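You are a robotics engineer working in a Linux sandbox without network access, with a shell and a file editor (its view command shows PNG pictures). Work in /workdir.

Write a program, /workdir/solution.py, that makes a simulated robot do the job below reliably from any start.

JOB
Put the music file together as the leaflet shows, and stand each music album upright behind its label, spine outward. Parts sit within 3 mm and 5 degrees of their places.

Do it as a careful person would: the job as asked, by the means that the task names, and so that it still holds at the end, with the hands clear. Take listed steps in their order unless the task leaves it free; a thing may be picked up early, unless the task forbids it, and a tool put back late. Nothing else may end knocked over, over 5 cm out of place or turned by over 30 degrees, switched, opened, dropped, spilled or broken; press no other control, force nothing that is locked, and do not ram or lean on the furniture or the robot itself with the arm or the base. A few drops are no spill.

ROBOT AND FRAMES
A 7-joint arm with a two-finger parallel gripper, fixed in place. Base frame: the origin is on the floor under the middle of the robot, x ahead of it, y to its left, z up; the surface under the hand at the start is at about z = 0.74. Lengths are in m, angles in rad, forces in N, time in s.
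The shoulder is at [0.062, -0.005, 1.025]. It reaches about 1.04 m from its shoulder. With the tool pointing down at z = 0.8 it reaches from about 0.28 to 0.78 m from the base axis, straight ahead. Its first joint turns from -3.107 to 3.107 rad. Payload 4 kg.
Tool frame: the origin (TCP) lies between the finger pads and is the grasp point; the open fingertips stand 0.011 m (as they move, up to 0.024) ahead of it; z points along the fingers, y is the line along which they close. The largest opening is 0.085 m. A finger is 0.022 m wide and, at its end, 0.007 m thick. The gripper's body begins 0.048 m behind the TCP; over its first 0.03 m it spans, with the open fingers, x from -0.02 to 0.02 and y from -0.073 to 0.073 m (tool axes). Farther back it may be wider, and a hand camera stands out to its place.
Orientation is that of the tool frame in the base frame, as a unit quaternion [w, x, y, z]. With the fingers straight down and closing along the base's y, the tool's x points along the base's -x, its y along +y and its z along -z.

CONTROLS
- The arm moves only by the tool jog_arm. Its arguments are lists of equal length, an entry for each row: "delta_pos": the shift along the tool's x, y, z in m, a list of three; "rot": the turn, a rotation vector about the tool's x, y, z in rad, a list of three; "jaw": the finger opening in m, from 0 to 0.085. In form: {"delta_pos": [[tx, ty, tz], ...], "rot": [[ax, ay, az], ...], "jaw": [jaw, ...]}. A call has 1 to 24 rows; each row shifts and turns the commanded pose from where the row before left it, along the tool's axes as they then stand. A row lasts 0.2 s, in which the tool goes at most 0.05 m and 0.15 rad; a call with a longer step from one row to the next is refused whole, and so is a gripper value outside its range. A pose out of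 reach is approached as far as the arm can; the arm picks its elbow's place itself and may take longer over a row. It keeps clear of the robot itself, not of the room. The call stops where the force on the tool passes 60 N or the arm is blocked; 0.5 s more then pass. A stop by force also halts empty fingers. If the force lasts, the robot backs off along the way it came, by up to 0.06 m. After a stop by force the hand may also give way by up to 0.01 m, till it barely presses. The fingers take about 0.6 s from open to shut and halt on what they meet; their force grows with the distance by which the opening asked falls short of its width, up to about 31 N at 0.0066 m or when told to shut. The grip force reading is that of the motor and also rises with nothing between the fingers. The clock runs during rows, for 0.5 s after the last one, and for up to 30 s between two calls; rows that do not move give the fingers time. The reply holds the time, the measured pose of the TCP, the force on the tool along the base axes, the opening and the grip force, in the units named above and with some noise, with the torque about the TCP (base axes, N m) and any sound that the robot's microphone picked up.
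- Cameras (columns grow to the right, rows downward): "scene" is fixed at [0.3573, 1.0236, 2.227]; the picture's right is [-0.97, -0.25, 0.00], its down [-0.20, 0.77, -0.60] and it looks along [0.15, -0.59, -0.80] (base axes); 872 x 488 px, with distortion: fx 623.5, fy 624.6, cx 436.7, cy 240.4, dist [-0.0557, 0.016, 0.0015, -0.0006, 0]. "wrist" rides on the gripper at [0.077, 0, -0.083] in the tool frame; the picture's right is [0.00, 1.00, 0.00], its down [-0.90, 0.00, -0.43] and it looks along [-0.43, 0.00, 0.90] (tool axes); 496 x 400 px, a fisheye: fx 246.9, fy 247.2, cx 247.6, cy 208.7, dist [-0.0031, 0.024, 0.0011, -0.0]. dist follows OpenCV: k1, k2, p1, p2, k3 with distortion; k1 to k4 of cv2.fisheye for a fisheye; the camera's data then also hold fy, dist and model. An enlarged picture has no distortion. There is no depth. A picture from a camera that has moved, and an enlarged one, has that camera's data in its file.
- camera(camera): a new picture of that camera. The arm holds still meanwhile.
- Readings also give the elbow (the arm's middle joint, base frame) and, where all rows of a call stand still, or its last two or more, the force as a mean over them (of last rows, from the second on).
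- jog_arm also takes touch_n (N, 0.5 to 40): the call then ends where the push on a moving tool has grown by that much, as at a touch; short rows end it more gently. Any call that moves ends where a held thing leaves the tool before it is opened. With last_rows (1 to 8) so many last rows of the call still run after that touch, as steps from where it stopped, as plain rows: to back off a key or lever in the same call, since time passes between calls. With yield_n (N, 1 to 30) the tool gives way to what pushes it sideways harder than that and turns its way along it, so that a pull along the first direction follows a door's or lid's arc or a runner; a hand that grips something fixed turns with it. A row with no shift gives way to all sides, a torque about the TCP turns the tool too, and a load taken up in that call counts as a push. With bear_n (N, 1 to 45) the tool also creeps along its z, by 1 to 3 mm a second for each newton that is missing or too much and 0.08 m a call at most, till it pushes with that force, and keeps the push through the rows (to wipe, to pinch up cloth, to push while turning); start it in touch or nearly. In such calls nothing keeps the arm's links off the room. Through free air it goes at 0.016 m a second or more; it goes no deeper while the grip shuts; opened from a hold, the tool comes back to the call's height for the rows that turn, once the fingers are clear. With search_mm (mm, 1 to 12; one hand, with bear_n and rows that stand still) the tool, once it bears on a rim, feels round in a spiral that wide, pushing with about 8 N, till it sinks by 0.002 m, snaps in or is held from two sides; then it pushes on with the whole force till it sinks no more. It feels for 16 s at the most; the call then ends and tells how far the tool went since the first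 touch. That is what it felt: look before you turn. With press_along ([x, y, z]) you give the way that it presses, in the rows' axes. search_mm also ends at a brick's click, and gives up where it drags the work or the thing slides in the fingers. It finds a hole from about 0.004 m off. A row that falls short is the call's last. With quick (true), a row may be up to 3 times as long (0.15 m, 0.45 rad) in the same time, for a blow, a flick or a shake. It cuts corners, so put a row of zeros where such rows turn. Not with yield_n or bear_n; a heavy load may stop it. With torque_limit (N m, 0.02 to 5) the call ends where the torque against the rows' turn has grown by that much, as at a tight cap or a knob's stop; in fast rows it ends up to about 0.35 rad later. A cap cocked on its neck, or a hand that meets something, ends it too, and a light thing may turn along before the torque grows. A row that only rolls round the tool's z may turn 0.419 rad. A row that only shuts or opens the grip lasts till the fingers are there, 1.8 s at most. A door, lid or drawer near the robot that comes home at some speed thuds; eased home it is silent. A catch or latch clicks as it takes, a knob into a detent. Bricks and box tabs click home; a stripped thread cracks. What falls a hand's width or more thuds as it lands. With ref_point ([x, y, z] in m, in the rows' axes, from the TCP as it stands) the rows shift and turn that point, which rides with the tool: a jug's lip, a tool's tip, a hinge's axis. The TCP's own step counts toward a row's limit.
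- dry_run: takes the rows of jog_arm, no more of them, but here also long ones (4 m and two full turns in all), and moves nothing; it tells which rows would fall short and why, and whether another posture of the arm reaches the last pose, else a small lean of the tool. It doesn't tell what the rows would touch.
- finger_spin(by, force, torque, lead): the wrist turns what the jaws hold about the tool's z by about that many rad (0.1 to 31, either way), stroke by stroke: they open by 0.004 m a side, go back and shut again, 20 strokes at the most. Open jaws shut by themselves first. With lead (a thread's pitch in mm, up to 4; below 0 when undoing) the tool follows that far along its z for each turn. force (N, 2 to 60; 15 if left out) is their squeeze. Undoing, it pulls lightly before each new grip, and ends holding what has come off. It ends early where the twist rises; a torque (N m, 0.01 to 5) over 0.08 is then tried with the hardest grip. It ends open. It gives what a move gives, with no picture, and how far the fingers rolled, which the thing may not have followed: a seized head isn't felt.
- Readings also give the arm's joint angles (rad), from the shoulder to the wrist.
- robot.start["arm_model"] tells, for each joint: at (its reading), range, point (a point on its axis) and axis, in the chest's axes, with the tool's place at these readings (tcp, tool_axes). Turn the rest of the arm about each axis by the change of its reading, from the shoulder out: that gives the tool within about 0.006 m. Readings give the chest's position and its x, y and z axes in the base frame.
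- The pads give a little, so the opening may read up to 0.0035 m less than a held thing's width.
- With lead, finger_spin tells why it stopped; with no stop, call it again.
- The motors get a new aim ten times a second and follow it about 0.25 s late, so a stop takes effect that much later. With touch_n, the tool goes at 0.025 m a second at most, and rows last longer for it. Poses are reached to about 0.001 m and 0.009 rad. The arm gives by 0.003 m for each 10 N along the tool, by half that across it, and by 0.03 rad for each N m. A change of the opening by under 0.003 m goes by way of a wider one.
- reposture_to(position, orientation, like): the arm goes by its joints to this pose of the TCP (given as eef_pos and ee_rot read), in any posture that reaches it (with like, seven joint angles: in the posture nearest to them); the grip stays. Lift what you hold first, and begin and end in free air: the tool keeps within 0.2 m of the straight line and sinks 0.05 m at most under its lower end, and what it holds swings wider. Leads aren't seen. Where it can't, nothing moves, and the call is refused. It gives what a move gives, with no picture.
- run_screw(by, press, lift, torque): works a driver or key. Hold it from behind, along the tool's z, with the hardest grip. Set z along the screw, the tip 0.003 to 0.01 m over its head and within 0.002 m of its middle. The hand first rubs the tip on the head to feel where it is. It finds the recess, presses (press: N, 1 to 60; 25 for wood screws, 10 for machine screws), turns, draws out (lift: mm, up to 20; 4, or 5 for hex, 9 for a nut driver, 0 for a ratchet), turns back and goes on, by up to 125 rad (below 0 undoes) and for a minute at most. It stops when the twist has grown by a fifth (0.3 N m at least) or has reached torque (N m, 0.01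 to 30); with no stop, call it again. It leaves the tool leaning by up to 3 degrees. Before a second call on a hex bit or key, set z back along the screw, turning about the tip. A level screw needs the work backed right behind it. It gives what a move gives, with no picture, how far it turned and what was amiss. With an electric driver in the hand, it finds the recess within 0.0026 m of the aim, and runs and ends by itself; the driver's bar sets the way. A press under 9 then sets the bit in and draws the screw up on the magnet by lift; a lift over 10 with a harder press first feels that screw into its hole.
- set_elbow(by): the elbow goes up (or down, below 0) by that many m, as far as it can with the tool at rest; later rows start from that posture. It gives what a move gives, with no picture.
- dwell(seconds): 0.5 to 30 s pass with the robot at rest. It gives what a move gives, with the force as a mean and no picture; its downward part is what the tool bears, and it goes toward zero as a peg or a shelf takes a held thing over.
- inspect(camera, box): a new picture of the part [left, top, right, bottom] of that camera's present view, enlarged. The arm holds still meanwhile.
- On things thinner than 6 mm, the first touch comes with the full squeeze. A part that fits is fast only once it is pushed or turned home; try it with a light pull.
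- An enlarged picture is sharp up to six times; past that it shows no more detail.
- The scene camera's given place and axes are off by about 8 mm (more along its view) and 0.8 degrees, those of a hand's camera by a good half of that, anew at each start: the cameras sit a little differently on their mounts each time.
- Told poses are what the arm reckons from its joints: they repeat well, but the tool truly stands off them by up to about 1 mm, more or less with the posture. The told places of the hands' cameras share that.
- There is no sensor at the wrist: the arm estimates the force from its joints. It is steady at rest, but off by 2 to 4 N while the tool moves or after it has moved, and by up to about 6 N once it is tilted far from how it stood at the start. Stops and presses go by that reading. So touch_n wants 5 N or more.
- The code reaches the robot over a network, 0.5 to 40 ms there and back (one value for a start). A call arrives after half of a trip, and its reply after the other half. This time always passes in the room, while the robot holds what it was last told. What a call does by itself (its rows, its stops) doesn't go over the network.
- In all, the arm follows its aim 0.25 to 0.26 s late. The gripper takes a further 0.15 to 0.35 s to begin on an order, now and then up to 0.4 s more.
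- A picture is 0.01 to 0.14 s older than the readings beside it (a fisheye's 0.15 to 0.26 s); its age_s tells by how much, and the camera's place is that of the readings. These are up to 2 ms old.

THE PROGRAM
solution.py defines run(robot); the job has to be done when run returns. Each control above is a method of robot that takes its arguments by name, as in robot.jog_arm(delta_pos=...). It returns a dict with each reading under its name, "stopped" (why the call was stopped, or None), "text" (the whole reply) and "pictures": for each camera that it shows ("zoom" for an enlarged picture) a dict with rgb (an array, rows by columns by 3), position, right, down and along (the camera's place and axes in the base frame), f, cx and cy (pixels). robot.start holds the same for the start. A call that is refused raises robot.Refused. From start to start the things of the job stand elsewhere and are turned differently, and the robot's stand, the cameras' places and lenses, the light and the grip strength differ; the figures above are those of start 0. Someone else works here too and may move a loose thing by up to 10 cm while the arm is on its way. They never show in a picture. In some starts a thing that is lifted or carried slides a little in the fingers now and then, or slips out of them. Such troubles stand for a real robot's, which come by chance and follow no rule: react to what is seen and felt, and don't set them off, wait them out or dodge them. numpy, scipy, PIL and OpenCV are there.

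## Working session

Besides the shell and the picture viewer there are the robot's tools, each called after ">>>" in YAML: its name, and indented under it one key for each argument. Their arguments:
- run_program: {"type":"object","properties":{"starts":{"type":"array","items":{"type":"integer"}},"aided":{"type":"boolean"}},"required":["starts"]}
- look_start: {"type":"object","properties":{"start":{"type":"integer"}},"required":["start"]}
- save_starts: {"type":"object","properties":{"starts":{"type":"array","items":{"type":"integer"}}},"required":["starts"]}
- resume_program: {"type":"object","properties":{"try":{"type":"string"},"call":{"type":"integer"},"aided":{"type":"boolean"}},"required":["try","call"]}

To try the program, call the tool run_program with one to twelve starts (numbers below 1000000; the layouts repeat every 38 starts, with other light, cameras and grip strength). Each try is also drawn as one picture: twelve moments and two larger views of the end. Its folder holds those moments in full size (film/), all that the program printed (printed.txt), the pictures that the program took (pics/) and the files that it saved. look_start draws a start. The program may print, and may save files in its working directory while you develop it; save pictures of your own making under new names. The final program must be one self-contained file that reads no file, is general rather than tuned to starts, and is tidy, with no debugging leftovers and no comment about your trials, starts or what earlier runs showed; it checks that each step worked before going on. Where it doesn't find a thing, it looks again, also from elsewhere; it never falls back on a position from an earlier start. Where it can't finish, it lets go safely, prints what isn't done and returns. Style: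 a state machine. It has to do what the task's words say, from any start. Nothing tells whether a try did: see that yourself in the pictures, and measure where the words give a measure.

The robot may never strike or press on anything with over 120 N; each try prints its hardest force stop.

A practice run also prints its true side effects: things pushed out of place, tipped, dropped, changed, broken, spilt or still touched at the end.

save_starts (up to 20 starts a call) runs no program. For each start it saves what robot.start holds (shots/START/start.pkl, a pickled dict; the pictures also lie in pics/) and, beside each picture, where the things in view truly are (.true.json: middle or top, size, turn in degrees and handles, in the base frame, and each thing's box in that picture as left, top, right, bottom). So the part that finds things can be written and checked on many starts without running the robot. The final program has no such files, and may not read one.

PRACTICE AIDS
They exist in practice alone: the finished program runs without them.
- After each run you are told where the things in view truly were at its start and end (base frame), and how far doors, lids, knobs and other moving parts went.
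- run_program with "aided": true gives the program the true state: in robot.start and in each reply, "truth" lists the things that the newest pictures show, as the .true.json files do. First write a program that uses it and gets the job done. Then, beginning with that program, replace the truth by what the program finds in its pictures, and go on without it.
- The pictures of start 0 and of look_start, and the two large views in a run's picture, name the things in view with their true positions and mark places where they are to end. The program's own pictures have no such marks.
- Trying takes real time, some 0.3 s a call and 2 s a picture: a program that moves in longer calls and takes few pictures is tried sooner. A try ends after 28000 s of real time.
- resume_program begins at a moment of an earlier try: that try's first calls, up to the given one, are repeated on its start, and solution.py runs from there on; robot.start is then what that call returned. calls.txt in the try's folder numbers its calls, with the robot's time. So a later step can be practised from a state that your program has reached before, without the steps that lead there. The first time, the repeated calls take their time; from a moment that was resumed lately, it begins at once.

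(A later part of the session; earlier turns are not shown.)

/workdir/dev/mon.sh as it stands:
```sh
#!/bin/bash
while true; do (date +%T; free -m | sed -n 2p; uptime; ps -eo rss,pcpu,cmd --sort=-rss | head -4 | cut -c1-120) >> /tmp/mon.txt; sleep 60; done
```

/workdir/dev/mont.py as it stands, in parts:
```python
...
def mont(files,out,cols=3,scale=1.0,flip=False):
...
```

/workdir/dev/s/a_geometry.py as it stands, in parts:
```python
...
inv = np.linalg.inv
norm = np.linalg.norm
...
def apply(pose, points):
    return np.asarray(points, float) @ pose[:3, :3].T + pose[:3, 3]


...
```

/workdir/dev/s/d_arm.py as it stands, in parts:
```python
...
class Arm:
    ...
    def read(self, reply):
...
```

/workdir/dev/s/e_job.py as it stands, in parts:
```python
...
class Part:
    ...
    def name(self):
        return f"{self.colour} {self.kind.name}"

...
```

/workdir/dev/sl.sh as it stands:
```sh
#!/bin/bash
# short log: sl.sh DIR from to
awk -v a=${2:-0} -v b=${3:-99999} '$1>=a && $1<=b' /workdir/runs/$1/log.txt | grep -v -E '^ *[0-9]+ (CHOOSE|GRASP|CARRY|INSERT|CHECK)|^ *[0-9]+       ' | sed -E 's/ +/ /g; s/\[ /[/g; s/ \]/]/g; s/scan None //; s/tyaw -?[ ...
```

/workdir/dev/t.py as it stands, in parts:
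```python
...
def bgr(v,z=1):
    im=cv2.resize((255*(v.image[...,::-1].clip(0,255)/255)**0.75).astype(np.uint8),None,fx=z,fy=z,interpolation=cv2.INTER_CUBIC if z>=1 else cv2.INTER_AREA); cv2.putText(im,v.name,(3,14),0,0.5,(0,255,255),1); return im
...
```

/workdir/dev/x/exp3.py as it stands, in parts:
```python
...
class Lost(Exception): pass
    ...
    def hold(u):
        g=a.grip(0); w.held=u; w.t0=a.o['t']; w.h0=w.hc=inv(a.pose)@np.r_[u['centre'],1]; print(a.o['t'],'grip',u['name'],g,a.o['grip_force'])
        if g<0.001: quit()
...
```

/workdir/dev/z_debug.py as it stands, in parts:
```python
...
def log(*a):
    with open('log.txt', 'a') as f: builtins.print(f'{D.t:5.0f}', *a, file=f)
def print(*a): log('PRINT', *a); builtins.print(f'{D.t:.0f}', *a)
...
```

>>> run_program:
  starts: [4,5,7,9,14,19,31,40,41,42,43,44]
  aided: true

```text
start 4: the program ran to its end; ended at 1085 s after 756 calls; force stops 0; side effects: none; picture: runs/018_start4/film.png
truly, at the start (base frame, m): mirror panel middle [0.685, 0.288, 0.833], turned 0.0 degrees; file divider middle [0.685, 0.249, 0.815], turned -90.0 degrees; file divider middle [0.685, 0.209, 0.815], turned -90.0 degrees; file divider middle [0.685, 0.169, 0.815], turned -90.0 degrees; file divider middle [0.685, 0.129, 0.815], turned -90.0 degrees; file label middle [0.52, 0.162, 0.784], turned -90.0 degrees; music album middle [0.655, -0.315, 0.827], turned -90.0 degrees; file label middle [0.52, 0.306, 0.784], turned -90.0 degrees; music album middle [0.655, -0.407, 0.827], turned -90.0 degrees; file label middle [0.52, 0.114, 0.784], turned -90.0 degrees; music album middle [0.655, -0.269, 0.827], turned -90.0 degrees; file label middle [0.52, 0.258, 0.784], turned -90.0 degrees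; music album middle [0.655, -0.361, 0.827], turned -90.0 degrees; file label middle [0.52, 0.21, 0.784], turned -90.0 degrees; music album middle [0.655, -0.223, 0.827], turned -90.0 degrees; music file middle [0.674, -0.05, 0.818], turned -90.0 degrees
truly, at the end (base frame, m): mirror panel middle [0.757, -0.049, 0.839], turned -90.0 degrees; file divider middle [0.677, -0.065, 0.821], turned -90.0 degrees; file divider middle [0.676, -0.033, 0.821], turned -90.0 degrees; file divider middle [0.676, -0.098, 0.821], turned -90.0 degrees; file divider middle [0.677, -0.001, 0.821], turned -90.0 degrees; file label middle [0.589, 0.014, 0.826], turned -89.0 degrees; music album middle [0.675, 0.015, 0.864], turned -90.0 degrees; file label middle [0.589, -0.018, 0.826], turned -90.0 degrees; music album middle [0.675, -0.018, 0.864], turned -90.0 degrees; file label middle [0.59, -0.05, 0.826], turned -90.0 degrees; music album middle [0.676, -0.049, 0.864], turned -90.0 degrees; file label middle [0.589, -0.082, 0.826], turned -90.0 degrees; music album middle [0.676, -0.083, 0.864], turned -90.0 degrees; file label middle [0.589, -0.114, 0.826], turned -90.0 degrees; music album middle [0.676, -0.115, 0.864], turned -90.0 degrees; music file middle [0.674, -0.05, 0.818], turned -90.0 degrees
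714 stand_up (red album): it does not go all the way down
738 put_back (red album): it does not go into its slot
1083 The music file is complete.

start 5: the program ran to its end; ended at 1166 s after 819 calls; force stops 0; side effects: none; picture: runs/018_start5/film.png
truly, at the start (base frame, m): mirror panel middle [0.585, 0.238, 0.833], turned 0.0 degrees; file divider middle [0.585, 0.199, 0.815], turned -90.0 degrees; file divider middle [0.585, 0.159, 0.815], turned -90.0 degrees; file divider middle [0.585, 0.119, 0.815], turned -90.0 degrees; file divider middle [0.585, 0.079, 0.815], turned -90.0 degrees; file label middle [0.42, 0.112, 0.784], turned -90.0 degrees; music album middle [0.555, -0.365, 0.827], turned -90.0 degrees; file label middle [0.42, 0.256, 0.784], turned -90.0 degrees; music album middle [0.555, -0.457, 0.827], turned -90.0 degrees; file label middle [0.42, 0.064, 0.784], turned -90.0 degrees; music album middle [0.555, -0.319, 0.827], turned -90.0 degrees; file label middle [0.42, 0.208, 0.784], turned -90.0 degrees; music album middle [0.555, -0.411, 0.827], turned -90.0 degrees; file label middle [0.42, 0.16, 0.784], turned -90.0 degrees; music album middle [0.555, -0.273, 0.827], turned -90.0 degrees; book block middle [0.555, -0.365, 0.772], turned -90.0 degrees
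truly, at the end (base frame, m): mirror panel middle [0.657, -0.099, 0.839], turned -90.0 degrees; file divider middle [0.574, -0.052, 0.821], turned -90.0 degrees; file divider middle [0.574, -0.148, 0.821], turned -90.0 degrees; file divider middle [0.574, -0.116, 0.821], turned -90.0 degrees; file divider middle [0.575, -0.084, 0.821], turned -90.0 degrees; file label middle [0.488, -0.036, 0.826], turned -90.0 degrees; music album middle [0.575, -0.036, 0.864], turned -90.0 degrees; file label middle [0.488, -0.068, 0.826], turned -90.0 degrees; music album middle [0.575, -0.068, 0.864], turned -90.0 degrees; file label middle [0.489, -0.1, 0.826], turned -90.0 degrees; music album middle [0.576, -0.1, 0.864], turned -90.0 degrees; file label middle [0.489, -0.132, 0.826], turned -90.0 degrees; music album middle [0.576, -0.132, 0.864], turned -90.0 degrees; file label middle [0.489, -0.164, 0.826], turned -90.0 degrees; music album middle [0.576, -0.164, 0.864], turned -90.0 degrees; music file middle [0.574, -0.1, 0.818], turned -90.0 degrees
343 carry (pink divider): it has slid too far in the fingers
649 stand_up (yellow album): it does not go all the way down
673 put_back (yellow album): it does not go into its slot
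774 stand_up (red album): it does not go all the way down
798 put_back (red album): it does not go into its slot
1023 grasp (purple album): it has slid too far in the fingers
1164 The music file is complete.

start 7: the program ran to its end; ended at 1124 s after 819 calls; force stops 0; side effects: none; picture: runs/018_start7/film.png
truly, at the start (base frame, m): mirror panel middle [0.685, 0.388, 0.833], turned 0.0 degrees; file divider middle [0.685, 0.348, 0.815], turned -90.0 degrees; file divider middle [0.685, 0.308, 0.815], turned -90.0 degrees; file divider middle [0.685, 0.268, 0.815], turned -90.0 degrees; file divider middle [0.685, 0.228, 0.815], turned -90.0 degrees; file label middle [0.52, 0.262, 0.784], turned -90.0 degrees; music album middle [0.655, -0.215, 0.827], turned -90.0 degrees; file label middle [0.52, 0.406, 0.784], turned -90.0 degrees; music album middle [0.655, -0.307, 0.827], turned -90.0 degrees; file label middle [0.52, 0.214, 0.784], turned -90.0 degrees; music album middle [0.655, -0.169, 0.827], turned -90.0 degrees; file label middle [0.52, 0.358, 0.784], turned -90.0 degrees; music album middle [0.655, -0.261, 0.827], turned -90.0 degrees; file label middle [0.52, 0.31, 0.784], turned -90.0 degrees; music album middle [0.655, -0.123, 0.827], turned -90.0 degrees; book block middle [0.655, -0.215, 0.772], turned -90.0 degrees
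truly, at the end (base frame, m): mirror panel middle [0.756, 0.05, 0.839], turned 90.0 degrees; file divider middle [0.674, 0.098, 0.821], turned -90.0 degrees; file divider middle [0.674, 0.002, 0.821], turned -90.0 degrees; file divider middle [0.674, 0.066, 0.821], turned -90.0 degrees; file divider middle [0.674, 0.034, 0.821], turned -90.0 degrees; file label middle [0.588, 0.113, 0.826], turned -90.0 degrees; music album middle [0.674, 0.112, 0.864], turned -90.0 degrees; file label middle [0.589, 0.081, 0.826], turned -90.0 degrees; music album middle [0.674, 0.083, 0.864], turned -90.0 degrees; file label middle [0.589, 0.05, 0.826], turned -90.0 degrees; music album middle [0.675, 0.049, 0.864], turned -90.0 degrees; file label middle [0.589, 0.018, 0.826], turned -90.0 degrees; music album middle [0.676, 0.017, 0.864], turned -90.0 degrees; file label middle [0.589, -0.014, 0.826], turned -90.0 degrees; music album middle [0.675, -0.015, 0.864], turned -90.0 degrees; music file middle [0.674, 0.05, 0.818], turned -90.0 degrees
1051 grasp (blue album): stopped in row 3: the force on the tool changed by as much as was asked; the commanded pose now lies on the row's line, as far along as the tool got
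1059 grasp (blue album): stopped in row 3: the force on the tool changed by as much as was asked; the commanded pose now lies on the row's line, as far along as the tool got
1067 grasp (blue album): stopped in row 3: the force on the tool changed by as much as was asked; the commanded pose now lies on the row's line, as far along as the tool got
1075 grasp (blue album): stopped in row 3: the force on the tool changed by as much as was asked; the commanded pose now lies on the row's line, as far along as the tool got
1082 grasp (blue album): stopped in row 3: the force on the tool changed by as much as was asked; the commanded pose now lies on the row's line, as far along as the tool got
1090 grasp (blue album): stopped in row 3: the force on the tool changed by as much as was asked; the commanded pose now lies on the row's line, as far along as the tool got
1098 grasp (blue album): stopped in row 3: the force on the tool changed by as much as was asked; the commanded pose now lies on the row's line, as far along as the tool got
1106 grasp (blue album): stopped in row 3: the force on the tool changed by as much as was asked; the commanded pose now lies on the row's line, as far along as the tool got
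1114 grasp (blue album): stopped in row 3: the force on the tool changed by as much as was asked; the commanded pose now lies on the row's line, as far along as the tool got
1122 grasp (blue album): stopped in row 3: the force on the tool changed by as much as was asked; the commanded pose now lies on the row's line, as far along as the tool got
1122 Not done: green album, blue album

start 9: the program ran to its end; ended at 783 s after 607 calls; force stops 0; side effects: none; picture: runs/018_start9/film.png
truly, at the start (base frame, m): mirror panel middle [0.535, 0.288, 0.833], turned 0.0 degrees; file divider middle [0.535, 0.249, 0.815], turned -90.0 degrees; file divider middle [0.535, 0.209, 0.815], turned -90.0 degrees; file divider middle [0.535, 0.169, 0.815], turned -90.0 degrees; file divider middle [0.535, 0.129, 0.815], turned -90.0 degrees; file label middle [0.37, 0.162, 0.784], turned -90.0 degrees; music album middle [0.505, -0.315, 0.827], turned -90.0 degrees; file label middle [0.37, 0.306, 0.784], turned -90.0 degrees; music album middle [0.505, -0.407, 0.827], turned -90.0 degrees; file label middle [0.37, 0.114, 0.784], turned -90.0 degrees; music album middle [0.505, -0.269, 0.827], turned -90.0 degrees; file label middle [0.37, 0.258, 0.784], turned -90.0 degrees; music album middle [0.505, -0.361, 0.827], turned -90.0 degrees; file label middle [0.37, 0.21, 0.784], turned -90.0 degrees; music album middle [0.505, -0.223, 0.827], turned -90.0 degrees; music file middle [0.524, -0.05, 0.818], turned -90.0 degrees
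truly, at the end (base frame, m): mirror panel middle [0.607, -0.05, 0.839], turned -90.0 degrees; file divider middle [0.525, -0.002, 0.821], turned -90.0 degrees; file divider middle [0.526, -0.066, 0.821], turned -90.0 degrees; file divider middle [0.526, -0.034, 0.821], turned -90.0 degrees; file divider middle [0.526, -0.098, 0.821], turned -90.0 degrees; file label middle [0.439, 0.014, 0.826], turned -90.0 degrees; music album middle [0.505, -0.315, 0.827], turned -90.0 degrees; file label middle [0.439, -0.018, 0.826], turned -89.0 degrees; music album middle [0.508, -0.408, 0.827], turned -90.0 degrees; file label middle [0.439, -0.05, 0.826], turned -90.0 degrees; music album middle [0.505, -0.269, 0.827], turned -90.0 degrees; file label middle [0.439, -0.082, 0.826], turned -91.0 degrees; music album middle [0.505, -0.361, 0.827], turned -90.0 degrees; file label middle [0.439, -0.114, 0.826], turned -90.0 degrees; music album middle [0.505, -0.223, 0.827], turned -90.0 degrees; book block middle [0.505, -0.315, 0.772], turned -90.0 degrees
590 grasp (yellow album): it does not show in the fingers as it should
610 grasp (yellow album): it does not show in the fingers as it should
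630 grasp (yellow album): it does not show in the fingers as it should
650 grasp (yellow album): it does not show in the fingers as it should
672 grasp (yellow album): it does not show in the fingers as it should
691 grasp (yellow album): it does not show in the fingers as it should
713 grasp (yellow album): it does not show in the fingers as it should
732 grasp (yellow album): it does not show in the fingers as it should
752 grasp (yellow album): it does not show in the fingers as it should
772 grasp (yellow album): it does not show in the fingers as it should
781 Not done: green album, yellow album, purple album, red album, blue album

start 14: the program ran to its end; ended at 1053 s after 737 calls; force stops 0; side effects: none; picture: runs/018_start14/film.png
truly, at the start (base frame, m): mirror panel middle [0.685, 0.238, 0.833], turned 0.0 degrees; file divider middle [0.685, 0.198, 0.815], turned -90.0 degrees; file divider middle [0.685, 0.158, 0.815], turned -90.0 degrees; file divider middle [0.685, 0.118, 0.815], turned -90.0 degrees; file divider middle [0.685, 0.078, 0.815], turned -90.0 degrees; file label middle [0.52, 0.112, 0.784], turned -90.0 degrees; music album middle [0.655, -0.365, 0.827], turned -90.0 degrees; file label middle [0.52, 0.256, 0.784], turned -90.0 degrees; music album middle [0.655, -0.457, 0.827], turned -90.0 degrees; file label middle [0.52, 0.064, 0.784], turned -90.0 degrees; music album middle [0.655, -0.319, 0.827], turned -90.0 degrees; file label middle [0.52, 0.208, 0.784], turned -90.0 degrees; music album middle [0.655, -0.411, 0.827], turned -90.0 degrees; file label middle [0.52, 0.16, 0.784], turned -90.0 degrees; music album middle [0.655, -0.273, 0.827], turned -90.0 degrees; music file middle [0.674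, -0.1, 0.818], turned -90.0 degrees
truly, at the end (base frame, m): mirror panel middle [0.757, -0.1, 0.839], turned -90.0 degrees; file divider middle [0.676, -0.053, 0.821], turned -90.0 degrees; file divider middle [0.675, -0.149, 0.821], turned -90.0 degrees; file divider middle [0.675, -0.085, 0.821], turned -90.0 degrees; file divider middle [0.677, -0.117, 0.821], turned -90.0 degrees; file label middle [0.59, -0.036, 0.826], turned -90.0 degrees; music album middle [0.675, -0.038, 0.864], turned -90.0 degrees; file label middle [0.589, -0.069, 0.826], turned -90.0 degrees; music album middle [0.675, -0.068, 0.864], turned -90.0 degrees; file label middle [0.59, -0.1, 0.826], turned -90.0 degrees; music album middle [0.676, -0.101, 0.864], turned -90.0 degrees; file label middle [0.589, -0.133, 0.826], turned -91.0 degrees; music album middle [0.675, -0.132, 0.864], turned -90.0 degrees; file label middle [0.589, -0.165, 0.826], turned -90.0 degrees; music album middle [0.675, -0.164, 0.864], turned -90.0 degrees; music file middle [0.674, -0.1, 0.818], turned -90.0 degrees
1051 The music file is complete.

start 19: the program ran to its end; ended at 827 s after 650 calls; force stops 0; side effects: none; picture: runs/018_start19/film.png
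truly, at the start (base frame, m): mirror panel middle [0.535, 0.388, 0.833], turned 0.0 degrees; file divider middle [0.535, 0.348, 0.815], turned -90.0 degrees; file divider middle [0.535, 0.308, 0.815], turned -90.0 degrees; file divider middle [0.535, 0.268, 0.815], turned -90.0 degrees; file divider middle [0.535, 0.228, 0.815], turned -90.0 degrees; file label middle [0.37, 0.262, 0.784], turned -90.0 degrees; music album middle [0.505, -0.215, 0.827], turned -90.0 degrees; file label middle [0.37, 0.406, 0.784], turned -90.0 degrees; music album middle [0.505, -0.307, 0.827], turned -90.0 degrees; file label middle [0.37, 0.214, 0.784], turned -90.0 degrees; music album middle [0.505, -0.169, 0.827], turned -90.0 degrees; file label middle [0.37, 0.358, 0.784], turned -90.0 degrees; music album middle [0.505, -0.261, 0.827], turned -90.0 degrees; file label middle [0.37, 0.31, 0.784], turned -90.0 degrees; music album middle [0.505, -0.123, 0.827], turned -90.0 degrees; label strip middle [0.37, 0.31, 0.757], turned 0.0 degrees
truly, at the end (base frame, m): mirror panel middle [0.606, 0.049, 0.839], turned 90.0 degrees; file divider middle [0.525, 0.066, 0.821], turned -90.0 degrees; file divider middle [0.525, 0.034, 0.821], turned -90.0 degrees; file divider middle [0.525, 0.002, 0.821], turned -90.0 degrees; file divider middle [0.526, 0.098, 0.821], turned -90.0 degrees; file label middle [0.44, 0.115, 0.826], turned -90.0 degrees; music album middle [0.505, -0.215, 0.827], turned -90.0 degrees; file label middle [0.44, 0.082, 0.826], turned -90.0 degrees; music album middle [0.505, -0.307, 0.827], turned -90.0 degrees; file label middle [0.44, 0.051, 0.826], turned -91.0 degrees; music album middle [0.502, -0.169, 0.827], turned -90.0 degrees; file label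 middle [0.44, 0.018, 0.826], turned -90.0 degrees; music album middle [0.505, -0.261, 0.827], turned -90.0 degrees; file label middle [0.36, 0.127, 0.748], turned -86.0 degrees; music album middle [0.505, -0.123, 0.827], turned -90.0 degrees; book block middle [0.505, -0.215, 0.772], turned -90.0 degrees
339 insert (pink divider): it does not go into its slot
355 put_back (pink divider): it does not go all the way down
564 carry (blue label): it has slid too far in the fingers
567 put_back (blue label): the part left the fingers
573 locate (blue label): it is not where it was
672 choose (blue label): it is nowhere to be seen
698 locate (blue label): it is not where it was
730 locate (blue label): it is not where it was
755 choose (blue label): it is nowhere to be seen
774 choose (blue label): it is nowhere to be seen
802 locate (blue label): it is not where it was
827 choose (blue label): it is nowhere to be seen
827 Not done: blue label, green album, yellow album, purple album, red album, blue album

start 31: the program ran to its end; ended at 1042 s after 735 calls; force stops 0; side effects: none; picture: runs/018_start31/film.png
truly, at the start (base frame, m): mirror panel middle [0.635, 0.438, 0.833], turned 0.0 degrees; file divider middle [0.635, 0.398, 0.815], turned -90.0 degrees; file divider middle [0.635, 0.358, 0.815], turned -90.0 degrees; file divider middle [0.635, 0.318, 0.815], turned -90.0 degrees; file divider middle [0.635, 0.278, 0.815], turned -90.0 degrees; file label middle [0.47, 0.312, 0.784], turned -90.0 degrees; music album middle [0.605, -0.165, 0.827], turned -90.0 degrees; file label middle [0.47, 0.456, 0.784], turned -90.0 degrees; music album middle [0.605, -0.257, 0.827], turned -90.0 degrees; file label middle [0.47, 0.264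, 0.784], turned -90.0 degrees; music album middle [0.605, -0.119, 0.827], turned -90.0 degrees; file label middle [0.47, 0.408, 0.784], turned -90.0 degrees; music album middle [0.605, -0.211, 0.827], turned -90.0 degrees; file label middle [0.47, 0.36, 0.784], turned -90.0 degrees; music album middle [0.605, -0.073, 0.827], turned -90.0 degrees; label strip middle [0.47, 0.36, 0.757], turned 0.0 degrees
truly, at the end (base frame, m): mirror panel middle [0.707, 0.101, 0.839], turned 90.0 degrees; file divider middle [0.625, 0.149, 0.821], turned -90.0 degrees; file divider middle [0.625, 0.085, 0.821], turned -90.0 degrees; file divider middle [0.624, 0.117, 0.821], turned -90.0 degrees; file divider middle [0.626, 0.052, 0.821], turned -90.0 degrees; file label middle [0.538, 0.164, 0.826], turned -90.0 degrees; music album middle [0.625, 0.165, 0.864], turned -89.0 degrees; file label middle [0.539, 0.132, 0.826], turned -90.0 degrees; music album middle [0.626, 0.133, 0.864], turned -90.0 degrees; file label middle [0.539, 0.1, 0.826], turned -90.0 degrees; music album middle [0.626, 0.1, 0.864], turned -90.0 degrees; file label middle [0.54, 0.067, 0.826], turned -90.0 degrees; music album middle [0.625, 0.069, 0.864], turned -90.0 degrees; file label middle [0.54, 0.036, 0.826], turned -88.0 degrees; music album middle [0.627, 0.036, 0.864], turned -90.0 degrees; music file middle [0.624, 0.1, 0.818], turned -90.0 degrees
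1040 The music file is complete.

start 40: the program ran to its end; ended at 1066 s after 735 calls; force stops 0; side effects: none; picture: runs/018_start40/film.png
truly, at the start (base frame, m): mirror panel middle [0.585, 0.388, 0.833], turned 0.0 degrees; file divider middle [0.585, 0.348, 0.815], turned -90.0 degrees; file divider middle [0.585, 0.308, 0.815], turned -90.0 degrees; file divider middle [0.585, 0.268, 0.815], turned -90.0 degrees; file divider middle [0.585, 0.228, 0.815], turned -90.0 degrees; file label middle [0.42, 0.262, 0.784], turned -90.0 degrees; music album middle [0.555, -0.215, 0.827], turned -90.0 degrees; file label middle [0.42, 0.406, 0.784], turned -90.0 degrees; music album middle [0.555, -0.307, 0.827], turned -90.0 degrees; file label middle [0.42, 0.214, 0.784], turned -90.0 degrees; music album middle [0.555, -0.169, 0.827], turned -90.0 degrees; file label middle [0.42, 0.358, 0.784], turned -90.0 degrees; music album middle [0.555, -0.261, 0.827], turned -90.0 degrees; file label middle [0.42, 0.31, 0.784], turned -90.0 degrees; music album middle [0.555, -0.123, 0.827], turned -90.0 degrees; label strip middle [0.42, 0.31, 0.757], turned 0.0 degrees
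truly, at the end (base frame, m): mirror panel middle [0.657, 0.048, 0.839], turned 90.0 degrees; file divider middle [0.575, 0.065, 0.821], turned -91.0 degrees; file divider middle [0.575, 0.001, 0.821], turned -90.0 degrees; file divider middle [0.575, 0.033, 0.821], turned -91.0 degrees; file divider middle [0.576, 0.097, 0.821], turned -91.0 degrees; file label middle [0.49, 0.114, 0.826], turned -91.0 degrees; music album middle [0.576, 0.112, 0.864], turned -91.0 degrees; file label middle [0.489, 0.082, 0.826], turned -91.0 degrees; music album middle [0.576, 0.079, 0.864], turned -91.0 degrees; file label middle [0.49, 0.049, 0.826], turned -91.0 degrees; music album middle [0.575, 0.048, 0.864], turned -91.0 degrees; file label middle [0.489, 0.017, 0.826], turned -91.0 degrees; music album middle [0.575, 0.015, 0.864], turned -91.0 degrees; file label middle [0.489, -0.015, 0.826], turned -91.0 degrees; music album middle [0.575, -0.015, 0.864], turned -90.0 degrees; music file middle [0.574, 0.049, 0.818], turned -91.0 degrees
1063 The music file is complete.

start 41: the program ran to its end; ended at 390 s after 281 calls; force stops 0; side effects: none; picture: runs/018_start41/film.png
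truly, at the start (base frame, m): mirror panel middle [0.585, 0.438, 0.833], turned 0.0 degrees; file divider middle [0.585, 0.398, 0.815], turned -90.0 degrees; file divider middle [0.585, 0.358, 0.815], turned -90.0 degrees; file divider middle [0.585, 0.318, 0.815], turned -90.0 degrees; file divider middle [0.585, 0.278, 0.815], turned -90.0 degrees; file label middle [0.42, 0.312, 0.784], turned -90.0 degrees; music album middle [0.555, -0.165, 0.827], turned -90.0 degrees; file label middle [0.42, 0.456, 0.784], turned -90.0 degrees; music album middle [0.555, -0.257, 0.827], turned -90.0 degrees; file label middle [0.42, 0.264, 0.784], turned -90.0 degrees; music album middle [0.555, -0.119, 0.827], turned -90.0 degrees; file label middle [0.42, 0.408, 0.784], turned -90.0 degrees; music album middle [0.555, -0.211, 0.827], turned -90.0 degrees; file label middle [0.42, 0.36, 0.784], turned -90.0 degrees; music album middle [0.555, -0.073, 0.827], turned -90.0 degrees; music file middle [0.574, 0.1, 0.818], turned -90.0 degrees
truly, at the end (base frame, m): mirror panel middle [0.59, 0.556, 0.744], turned 0.0 degrees; file divider middle [0.585, 0.4, 0.815], turned -90.0 degrees; file divider middle [0.585, 0.36, 0.815], turned -90.0 degrees; file divider middle [0.581, 0.298, 0.829], turned -90.0 degrees; file divider middle [0.585, 0.277, 0.815], turned -90.0 degrees; file label middle [0.42, 0.312, 0.784], turned -90.0 degrees; music album middle [0.555, -0.165, 0.827], turned -90.0 degrees; file label middle [0.42, 0.456, 0.784], turned -90.0 degrees; music album middle [0.555, -0.257, 0.827], turned -90.0 degrees; file label middle [0.42, 0.264, 0.784], turned -90.0 degrees; music album middle [0.555, -0.119, 0.827], turned -90.0 degrees; file label middle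 [0.42, 0.408, 0.784], turned -90.0 degrees; music album middle [0.555, -0.211, 0.827], turned -90.0 degrees; file label middle [0.42, 0.36, 0.784], turned -90.0 degrees; music album middle [0.555, -0.073, 0.827], turned -90.0 degrees; panel block middle [0.585, 0.36, 0.762], turned -90.0 degrees
127 carry (copper mirror panel): the part left the fingers
134 locate (copper mirror panel): it is not where it was
159 locate (copper mirror panel): it is not where it was
233 insert (copper mirror panel): it does not go into its slot
250 put_back (copper mirror panel): it does not go all the way down
267 grasp (copper mirror panel): it does not show in the fingers as it should
292 carry (copper mirror panel): it has slid too far in the fingers
309 put_back (copper mirror panel): it does not go all the way down
368 insert (copper mirror panel): it does not go into its slot
386 put_back (copper mirror panel): it does not go all the way down
386 Not done: copper mirror panel, pink divider, pink divider, pink divider, pink divider, green label, yellow label, purple label, red label, blue label, green album, yellow album, purple album, red album, blue album

start 42: the program ran to its end; ended at 1233 s after 869 calls; force stops 0; side effects: none; picture: runs/018_start42/film.png
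truly, at the start (base frame, m): mirror panel middle [0.685, 0.288, 0.833], turned 0.0 degrees; file divider middle [0.685, 0.249, 0.815], turned -90.0 degrees; file divider middle [0.685, 0.209, 0.815], turned -90.0 degrees; file divider middle [0.685, 0.169, 0.815], turned -90.0 degrees; file divider middle [0.685, 0.129, 0.815], turned -90.0 degrees; file label middle [0.52, 0.162, 0.784], turned -90.0 degrees; music album middle [0.655, -0.315, 0.827], turned -90.0 degrees; file label middle [0.52, 0.306, 0.784], turned -90.0 degrees; music album middle [0.655, -0.407, 0.827], turned -90.0 degrees; file label middle [0.52, 0.114, 0.784], turned -90.0 degrees; music album middle [0.655, -0.269, 0.827], turned -90.0 degrees; file label middle [0.52, 0.258, 0.784], turned -90.0 degrees; music album middle [0.655, -0.361, 0.827], turned -90.0 degrees; file label middle [0.52, 0.21, 0.784], turned -90.0 degrees; music album middle [0.655, -0.223, 0.827], turned -90.0 degrees; label strip middle [0.52, 0.21, 0.757], turned 0.0 degrees
truly, at the end (base frame, m): mirror panel middle [0.757, -0.048, 0.839], turned -90.0 degrees; file divider middle [0.675, -0.001, 0.821], turned -90.0 degrees; file divider middle [0.676, -0.097, 0.821], turned -90.0 degrees; file divider middle [0.675, -0.033, 0.821], turned -90.0 degrees; file divider middle [0.676, -0.065, 0.821], turned -90.0 degrees; file label middle [0.589, 0.014, 0.826], turned -88.0 degrees; music album middle [0.675, 0.014, 0.864], turned -90.0 degrees; file label middle [0.589, -0.018, 0.826], turned -90.0 degrees; music album middle [0.676, -0.018, 0.864], turned -90.0 degrees; file label middle [0.589, -0.05, 0.826], turned -90.0 degrees; music album middle [0.676, -0.049, 0.864], turned -89.0 degrees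; file label middle [0.589, -0.082, 0.826], turned -90.0 degrees; music album middle [0.676, -0.082, 0.864], turned -90.0 degrees; file label middle [0.589, -0.114, 0.826], turned -90.0 degrees; music album middle [0.676, -0.112, 0.864], turned -89.0 degrees; music file middle [0.674, -0.049, 0.818], turned -90.0 degrees
888 grasp (purple album): it has slid too far in the fingers
971 carry (purple album): it does not show in the fingers as it should
1007 carry (purple album): it does not show in the fingers as it should
1043 carry (purple album): it does not show in the fingers as it should
1078 carry (purple album): it does not show in the fingers as it should
1231 The music file is complete.

start 43: the program ran to its end; ended at 782 s after 607 calls; force stops 0; side effects: none; picture: runs/018_start43/film.png
truly, at the start (base frame, m): mirror panel middle [0.585, 0.238, 0.833], turned 0.0 degrees; file divider middle [0.585, 0.198, 0.815], turned -90.0 degrees; file divider middle [0.585, 0.158, 0.815], turned -90.0 degrees; file divider middle [0.585, 0.118, 0.815], turned -90.0 degrees; file divider middle [0.585, 0.078, 0.815], turned -90.0 degrees; file label middle [0.42, 0.112, 0.784], turned -90.0 degrees; music album middle [0.555, -0.365, 0.827], turned -90.0 degrees; file label middle [0.42, 0.256, 0.784], turned -90.0 degrees; music album middle [0.555, -0.457, 0.827], turned -90.0 degrees; file label middle [0.42, 0.064, 0.784], turned -90.0 degrees; music album middle [0.555, -0.319, 0.827], turned -90.0 degrees; file label middle [0.42, 0.208, 0.784], turned -90.0 degrees; music album middle [0.555, -0.411, 0.827], turned -90.0 degrees; file label middle [0.42, 0.16, 0.784], turned -90.0 degrees; music album middle [0.555,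 -0.273, 0.827], turned -90.0 degrees; label strip middle [0.42, 0.16, 0.757], turned 0.0 degrees
truly, at the end (base frame, m): mirror panel middle [0.656, -0.1, 0.839], turned -90.0 degrees; file divider middle [0.574, -0.084, 0.821], turned -90.0 degrees; file divider middle [0.575, -0.148, 0.821], turned -90.0 degrees; file divider middle [0.575, -0.116, 0.821], turned -90.0 degrees; file divider middle [0.575, -0.052, 0.821], turned -90.0 degrees; file label middle [0.489, -0.036, 0.826], turned -90.0 degrees; music album middle [0.555, -0.365, 0.827], turned -90.0 degrees; file label middle [0.489, -0.068, 0.826], turned -91.0 degrees; music album middle [0.557, -0.457, 0.827], turned -90.0 degrees; file label middle [0.489, -0.1, 0.826], turned -90.0 degrees; music album middle [0.555, -0.319, 0.827], turned -90.0 degrees; file label middle [0.489, -0.132, 0.826], turned -90.0 degrees; music album middle [0.555, -0.411, 0.827], turned -90.0 degrees; file label middle [0.489, -0.164, 0.826], turned -89.0 degrees; music album middle [0.555, -0.273, 0.827], turned -90.0 degrees; book block middle [0.555, -0.365, 0.772], turned -90.0 degrees
588 grasp (yellow album): it does not show in the fingers as it should
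608 grasp (yellow album): it does not show in the fingers as it should
628 grasp (yellow album): it does not show in the fingers as it should
649 grasp (yellow album): it does not show in the fingers as it should
669 grasp (yellow album): it does not show in the fingers as it should
689 grasp (yellow album): it does not show in the fingers as it should
709 grasp (yellow album): it does not show in the fingers as it should
730 grasp (yellow album): it does not show in the fingers as it should
750 grasp (yellow album): it does not show in the fingers as it should
770 grasp (yellow album): it does not show in the fingers as it should
779 Not done: green album, yellow album, purple album, red album, blue album

start 44: the program ran to its end; ended at 1059 s after 735 calls; force stops 0; side effects: none; picture: runs/018_start44/film.png
truly, at the start (base frame, m): mirror panel middle [0.635, 0.388, 0.833], turned 0.0 degrees; file divider middle [0.635, 0.348, 0.815], turned -90.0 degrees; file divider middle [0.635, 0.308, 0.815], turned -90.0 degrees; file divider middle [0.635, 0.268, 0.815], turned -90.0 degrees; file divider middle [0.635, 0.228, 0.815], turned -90.0 degrees; file label middle [0.47, 0.262, 0.784], turned -90.0 degrees; music album middle [0.605, -0.215, 0.827], turned -90.0 degrees; file label middle [0.47, 0.406, 0.784], turned -90.0 degrees; music album middle [0.605, -0.307, 0.827], turned -90.0 degrees; file label middle [0.47, 0.214, 0.784], turned -90.0 degrees; music album middle [0.605, -0.169, 0.827], turned -90.0 degrees; file label middle [0.47, 0.358, 0.784], turned -90.0 degrees; music album middle [0.605, -0.261, 0.827], turned -90.0 degrees; file label middle [0.47, 0.31, 0.784], turned -90.0 degrees; music album middle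 [0.605, -0.123, 0.827], turned -90.0 degrees; label strip middle [0.47, 0.31, 0.757], turned 0.0 degrees
truly, at the end (base frame, m): mirror panel middle [0.706, 0.05, 0.839], turned 90.0 degrees; file divider middle [0.624, 0.098, 0.821], turned -90.0 degrees; file divider middle [0.624, 0.002, 0.821], turned -90.0 degrees; file divider middle [0.624, 0.034, 0.821], turned -90.0 degrees; file divider middle [0.625, 0.066, 0.821], turned -90.0 degrees; file label middle [0.539, 0.113, 0.826], turned -90.0 degrees; music album middle [0.624, 0.114, 0.864], turned -90.0 degrees; file label middle [0.539, 0.082, 0.826], turned -89.0 degrees; music album middle [0.626, 0.081, 0.864], turned -90.0 degrees; file label middle [0.539, 0.05, 0.826], turned -90.0 degrees; music album middle [0.625, 0.05, 0.864], turned -90.0 degrees; file label middle [0.539, 0.018, 0.826], turned -90.0 degrees; music album middle [0.625, 0.018, 0.864], turned -90.0 degrees; file label middle [0.539, -0.014, 0.826], turned -90.0 degrees; music album middle [0.626, -0.014, 0.864], turned -90.0 degrees; music file middle [0.624, 0.05, 0.818], turned -90.0 degrees
1057 The music file is complete.
```

```bash
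cd /workdir; pkill -f mon.sh; awk '/Mem/{print $3}' /tmp/mon.txt | sort -n | tail -1; grep load /tmp/mon.txt | sed 's/.*average//' | sed -n '2p;5p;20p'; sed -n 11,14p /tmp/mon.txt; echo; dev/sl.sh 018_start41 95 160; echo; dev/sl.sh 018_start19 545 575
```

```text
2116
: 0.07, 0.08, 0.02
: 2.08, 0.81, 0.31
: 0.38, 0.46, 0.56
  RSS %CPU CMD

 117 measure v21 scan 0.44 fit [0.98] [586.4 437.3 752.2 -0.3] err [1.4 -0.7 -0.8] tilt 1
 118 measure v22 scan 0.35 fit [0.89] [586.2 437.5 752.2 -0.2] err [1.2 -0.5 -0.8] tilt 1
123 [1.4,0.47] 125 [1.6,0.5]  hold v24 fit [0.95] grip [0.1 -0.1 127.6] err [1.3 0.5 -0.4] tilt 0
 127 PRINT carry (copper mirror panel): the part left the fingers
 127 REACT v24 fit None -> WITHDRAW
 127 WITHDRAW copper mirror panel [0.8 0.8 0. 0.6 0.2 1.5 -0.8] 
 130 LOCATE copper mirror panel 
 133 measure v25 scan 0.22 fit [0.55] [574.6 437.3 752.2 -2.] err [-15.4 -118.7 88.2] tilt 95
 134 PRINT locate (copper mirror panel): it is not where it was
 134 REACT v26 scan 0.12 fit [0.32] -> SURVEY
 134 SURVEY copper mirror panel [0.8 0.8 0. 0.9 0.2 1.2 -0.9] 
 152 scores v36 [0.3]
 152 LOCATE copper mirror panel 
 159 PRINT locate (copper mirror panel): it is not where it was
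 159 REACT v37 scan 0.36 fit [0.43] -> SURVEY
 159 SURVEY copper mirror panel [0.7 0.7 0. 0.9 0.2 1.3 -0.8] 

 546 file v103 fit [0.79] [524.3 50.2 746.7 -0.3] err [0.3 0.2 -0.8] tilt 0
 546 verify red label v103 scan 0.2 fit [0.96] [-0. -0.5 0.2 -0. 0. 0.1] True err [-0.3 0.6 -0.] tilt 0
 546 LOCATE blue label 
 553 measure v104 scan 0.83 fit [1.0] [371.4 310. 753.2 89.7] err [0.4 0. 0.2] tilt 0
 554 measure v105 scan 0.52 fit [1.0] [371.6 310.2 753.2 90.1] err [0.6 0.2 0.2] tilt 0
560 [6.4,0.19]  hold v106 fit [0.0] grip [0.2 -0. 64.7] err [0.6 1.1 16.6] tilt 2
 564 file v107 fit [0.83] [524.3 50.2 746.7 -0.4] err [0.3 0.2 -0.8] tilt 0
564 [12.13,0.22]  hold v108 fit [0.08] grip [0.2 -0. 76.8] err [0. 0.8 4.6] tilt 2
 564 PRINT carry (blue label): it has slid too far in the fingers
 564 REACT v108 fit None -> PUT_BACK
 564 PUT_BACK blue label [0. 0.3 0.1 2. -0. 0.8 1.6] 
 567 SOUND heard: thud
 567 STOP jog_arm stopped in row 10: the held thing left the tool F [-0.3, 0.7, -0.7]
 567 PRINT put_back (blue label): the part left the fingers
 567 REACT v108 fit None -> WITHDRAW
 567 WITHDRAW blue label [0.7 0.4 -0.1 1.7 0. 1. 0.8] 
 570 LOCATE blue label 
 573 PRINT locate (blue label): it is not where it was
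 573 REACT v109 scan 0.06 fit [0.91] -> SURVEY
 573 SURVEY blue label [0.6 0.3 -0. 1.9 0. 0.9 0.9] 
```

```bash
cd /workdir; for s in 4 5 7 9 14 19 31 40 41 42 43 44; do echo -n "$s: "; python3 - <<E
import re
L=open('runs/018_start$s/log.txt').read().split('\n'); st='';part='';prev=None
for l in L:
    m=re.match(r' *(\d+) ([A-Z_]{4,}) ([a-z ]*)',l)
    if m and m[2] not in('PRINT',):
        st=m[2];part=m[3].strip()
        if st=='GRASP': prev={'panel':128,'divider':112,'label':58}.get(part.split()[-1])
    m=re.match(r' *(\d+) +hold.*grip \[ *(\S+) +(\S+) +(\S+) *\] err \[ *(\S+) +(\S+) +(\S+?) *\]',l)
    if m:
        g=float(m[4])
        if prev is None: prev=134 if g<185 else 201
        if abs(g-prev)>2.2 and abs(g-prev)<60: print(f'{m[1]}:{st[:3]}:{part.split()[-1][:3]}:{g-prev:+.0f}(e{float(m[7]):.0f})',end=' ')
        prev=g
    if 'left the tool' in l and 'STOP' in l: print(l.split()[0]+':'+st[:3]+':'+part.split()[-1][:3]+':DROP',end=' ')
print()
E
done
```

```text
4: 181:GRA:div:+6(e-2) 345:CAR:div:+7(e-2) 684:GRA:alb:+7(e-0) 714:STA:alb:-36(e2) 
5: 340:GRA:div:+13(e-14) 343:CAR:div:+8(e-17) 649:STA:alb:-29(e2) 774:STA:alb:-29(e1) 1023:GRA:alb:+20(e-0) 1057:INS:alb:+8(e-3) 
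7: 
9: 
14: 239:INS:div:+5(e-1) 343:CAR:div:+7(e-2) 
19: 130:CAR:pan:+7(e-1) 237:GRA:div:+8(e-9) 294:GRA:div:+9(e-9) 321:INS:div:-4(e-13) 560:GRA:lab:+7(e17) 564:CAR:lab:+12(e5) 567:PUT:lab:DROP 
31: 
40: 125:GRA:pan:+9(e-10) 
41: 192:GRA:pan:+17(e107) 288:GRA:pan:+17(e106) 292:CAR:pan:+5(e260) 328:GRA:pan:+15(e108) 
42: 888:GRA:alb:+24(e-3) 988:PUT:alb:+7(e-1) 1114:CAR:alb:-6(e6) 1125:INS:alb:+6(e-0) 1210:CAR:alb:-6(e7) 1221:INS:alb:+12(e-1) 
43: 523:INS:lab:+29(e-28) 
44: 
```

```bash
cd /workdir; sed -n '/ 12[0-9]\.[0-9] s/p' runs/018_start41/calls.txt; grep -E "^ +12[0-9] " runs/018_start41/log.txt | cut -c1-160; cat > dev/t7.py <<'E'
exec(open('/workdir/dev/t.py').read())
ims=[bgr(L('018_start41',n),0.75) for n in (24,25,27,29)]+[bgr(L('018_start19',n),0.75) for n in (106,108,113,115)]
for r,n in (('018_start5',0),): pass
mont(ims,'pics/a.png',4,1.0)
E
python3 dev/t7.py
```

```text
61 122.0 s jog_arm
62 123.4 s jog_arm
63 123.4 s inspect
64 125.4 s jog_arm
65 125.4 s inspect
66 126.8 s jog_arm
67 127.9 s jog_arm
  123    sag v23 [1.4, 0.47]
  125    sag v24 [1.6, 0.5]
  125    hold v24 scan None fit [0.95] grip [  0.1  -0.1 127.6] err [ 1.3  0.5 -0.4] tyaw 0.0 tilt 0
  125 CARRY copper mirror panel [ 0.8  0.9  0.   1.   0.2  1.1 -0.8] 
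  127 PRINT carry (copper mirror panel): the part left the fingers
  127    REACT v24 scan None fit None -> WITHDRAW
  127 WITHDRAW copper mirror panel [ 0.8  0.8  0.   0.6  0.2  1.5 -0.8] 
```

View /workdir/pics/a.png

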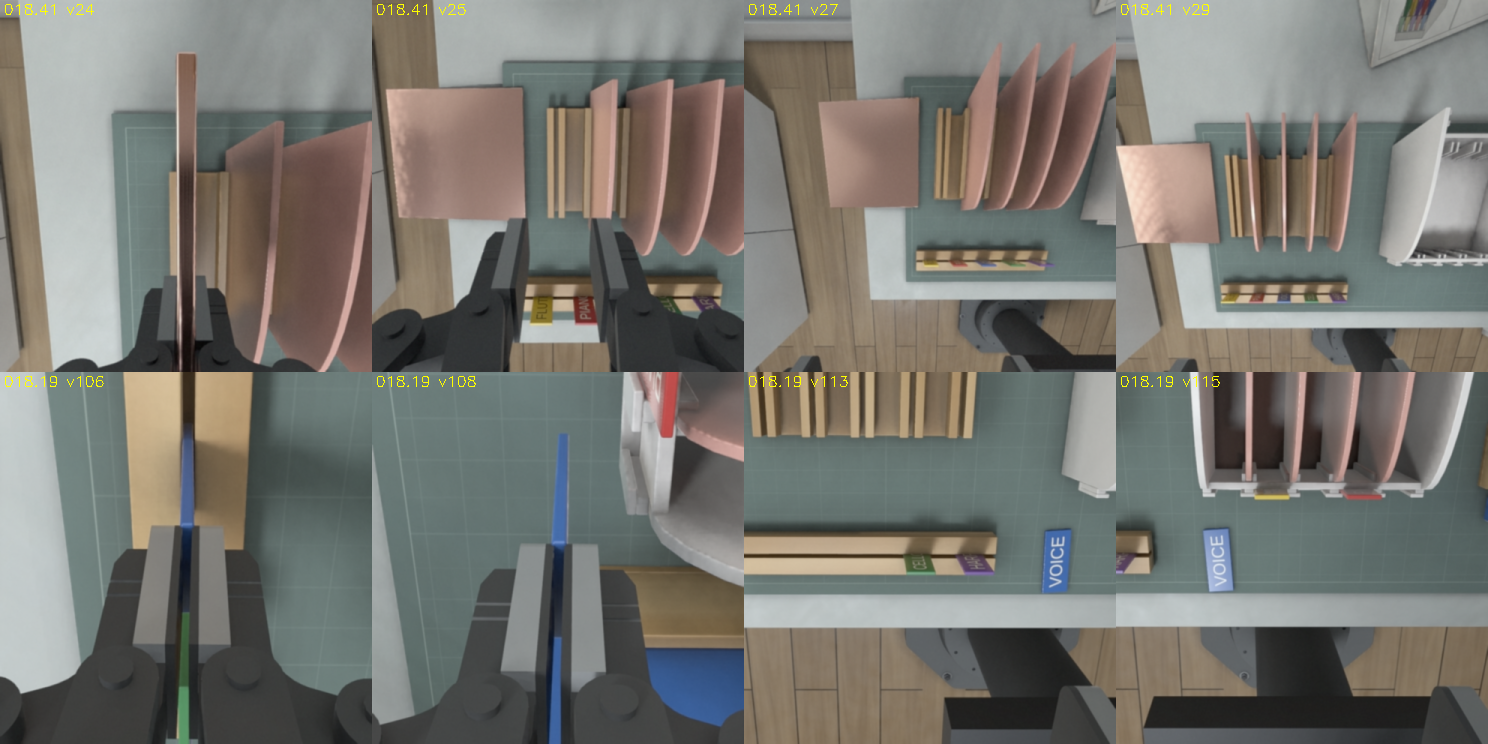

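```bash
cd /workdir; grep -n -E "SOUND|STOP" runs/018_start41/log.txt | head -5 | cut -c1-170; cat > dev/t11.py <<'E'
exec(open('/workdir/dev/t.py').read())
import re
NAMES = {'mirror panel': 'mirror panel', 'divider': 'file divider', 'label': 'file label', 'album': 'music album'}
def held_views(run):
    st=''
    for l in open(f'runs/{run}/log.txt'):
        m=re.match(r' *(\d+) ([A-Z_]{4,}) ',l)
        if m and m[2]!='PRINT': st=m[2]
        m=re.match(r' *(\d+) +sag v(\d+) \[(\S+), (\S+)\]',l)
        if m: yield int(m[1]),st,int(m[2]),float(m[3]),float(m[4])
def true_sag(v):
    sh=v.kind.shape; P=v.tool@v.p['held']; c=apply(P,(0,0,sh.size[2]/2))
    t=min([t for t in v.truth if t['name']==NAMES[v.kind.name]],key=lambda t:norm(np.multiply(t['centre'],1e3)-c))
    e=c-np.multiply(t['centre'],1e3)
    return e[2]+inv(v.p['held'])[2,3]-v.kind.grip_at[1], e, t
if __name__=='__main__':
  for s in (4,5,7,9,14,19,31,40,41,42,43,44):
    run=f'018_start{s}'; out=[]; prev=None; ws={}
    for t,st,n,sag,cl in held_views(run):
        v=L(run,n); ts,e,tt=true_sag(v); key=(v.kind,v.colour,tuple(v.p['part'][3][:2,3].round(1)))
        ws.setdefault(v.kind.name[:3],[]).append(v.p['w']*1e3)
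        if prev and prev[0]==key and abs(ts-prev[1])>2 and st!='STAND_UP' and abs(ts)<70: out.append(f'{t}:{st[:3]}:{v.kind.name[:3]}:{ts-prev[1]:+.0f}')
        if (not prev or prev[0]!=key) and 3<abs(ts)<70: out.append(f'{t}:{st[:3]}:{v.kind.name[:3]}:={ts:.0f}')
        prev=key,ts
    print(s,{k:(round(min(w),1),round(max(w),1)) for k,w in ws.items()},' '.join(out))
E
python3 dev/t11.py
```

```text
110:  250    STOP jog_arm stopped in row 5: the force on the tool changed by as much as was asked F [0.1, 1.2, 1.6]
117:  253    STOP jog_arm stopped in row 6: the force on the tool changed by as much as was asked F [-0.9, 0.9, 0.8]
130:  272    STOP jog_arm stopped in row 12: the force on the tool changed by as much as was asked F [-0.2, 0.8, 0.4]
148:  309    STOP jog_arm stopped in row 5: the force on the tool changed by as much as was asked F [-0.9, -0.3, -0.3]
188:  386    STOP jog_arm stopped in row 6: the force on the tool changed by as much as was asked F [-0.2, 1.1, 1.6]
4 {'mir': (4.0, 4.0), 'div': (4.0, 4.0), 'lab': (2.7, 2.7), 'alb': (14.1, 14.1)} 181:GRA:div:+5 345:CAR:div:+6 684:GRA:alb:+7
5 {'mir': (4.0, 4.0), 'div': (4.0, 4.0), 'lab': (2.9, 2.9), 'alb': (14.1, 14.1)} 343:CAR:div:+5 508:CAR:lab:+2 1023:GRA:alb:+20 1046:CAR:alb:+6
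7 {'mir': (3.8, 3.8), 'div': (3.8, 3.8), 'lab': (2.8, 2.8), 'alb': (14.0, 14.0)} 
9 {'mir': (4.1, 4.1), 'div': (4.1, 4.1), 'lab': (2.9, 2.9), 'alb': (13.9, 13.9)} 479:CAR:lab:+2
14 {'mir': (4.0, 4.0), 'div': (4.0, 4.0), 'lab': (2.9, 2.9), 'alb': (14.0, 14.0)} 239:INS:div:+5 343:CAR:div:+5
19 {'mir': (4.1, 4.1), 'div': (4.1, 4.1), 'lab': (2.7, 2.7)} 130:CAR:mir:+6 321:INS:div:-4 560:GRA:lab:=24
31 {'mir': (4.0, 4.0), 'div': (4.0, 4.0), 'lab': (2.9, 2.9), 'alb': (14.0, 14.0)} 
40 {'mir': (4.0, 4.0), 'div': (4.0, 4.0), 'lab': (2.8, 2.8), 'alb': (14.0, 14.0)} 
41 {'mir': (4.1, 4.1)} 
42 {'mir': (4.0, 4.0), 'div': (4.0, 4.0), 'lab': (2.9, 2.9), 'alb': (14.1, 14.1)} 888:GRA:alb:+22 971:CAR:alb:+8 1221:INS:alb:+4
43 {'mir': (4.1, 4.1), 'div': (4.1, 4.1), 'lab': (2.8, 2.8), 'alb': (14.0, 14.0)} 
44 {'mir': (4.0, 4.0), 'div': (4.0, 4.0), 'lab': (2.8, 2.8), 'alb': (13.9, 13.9)} 
```

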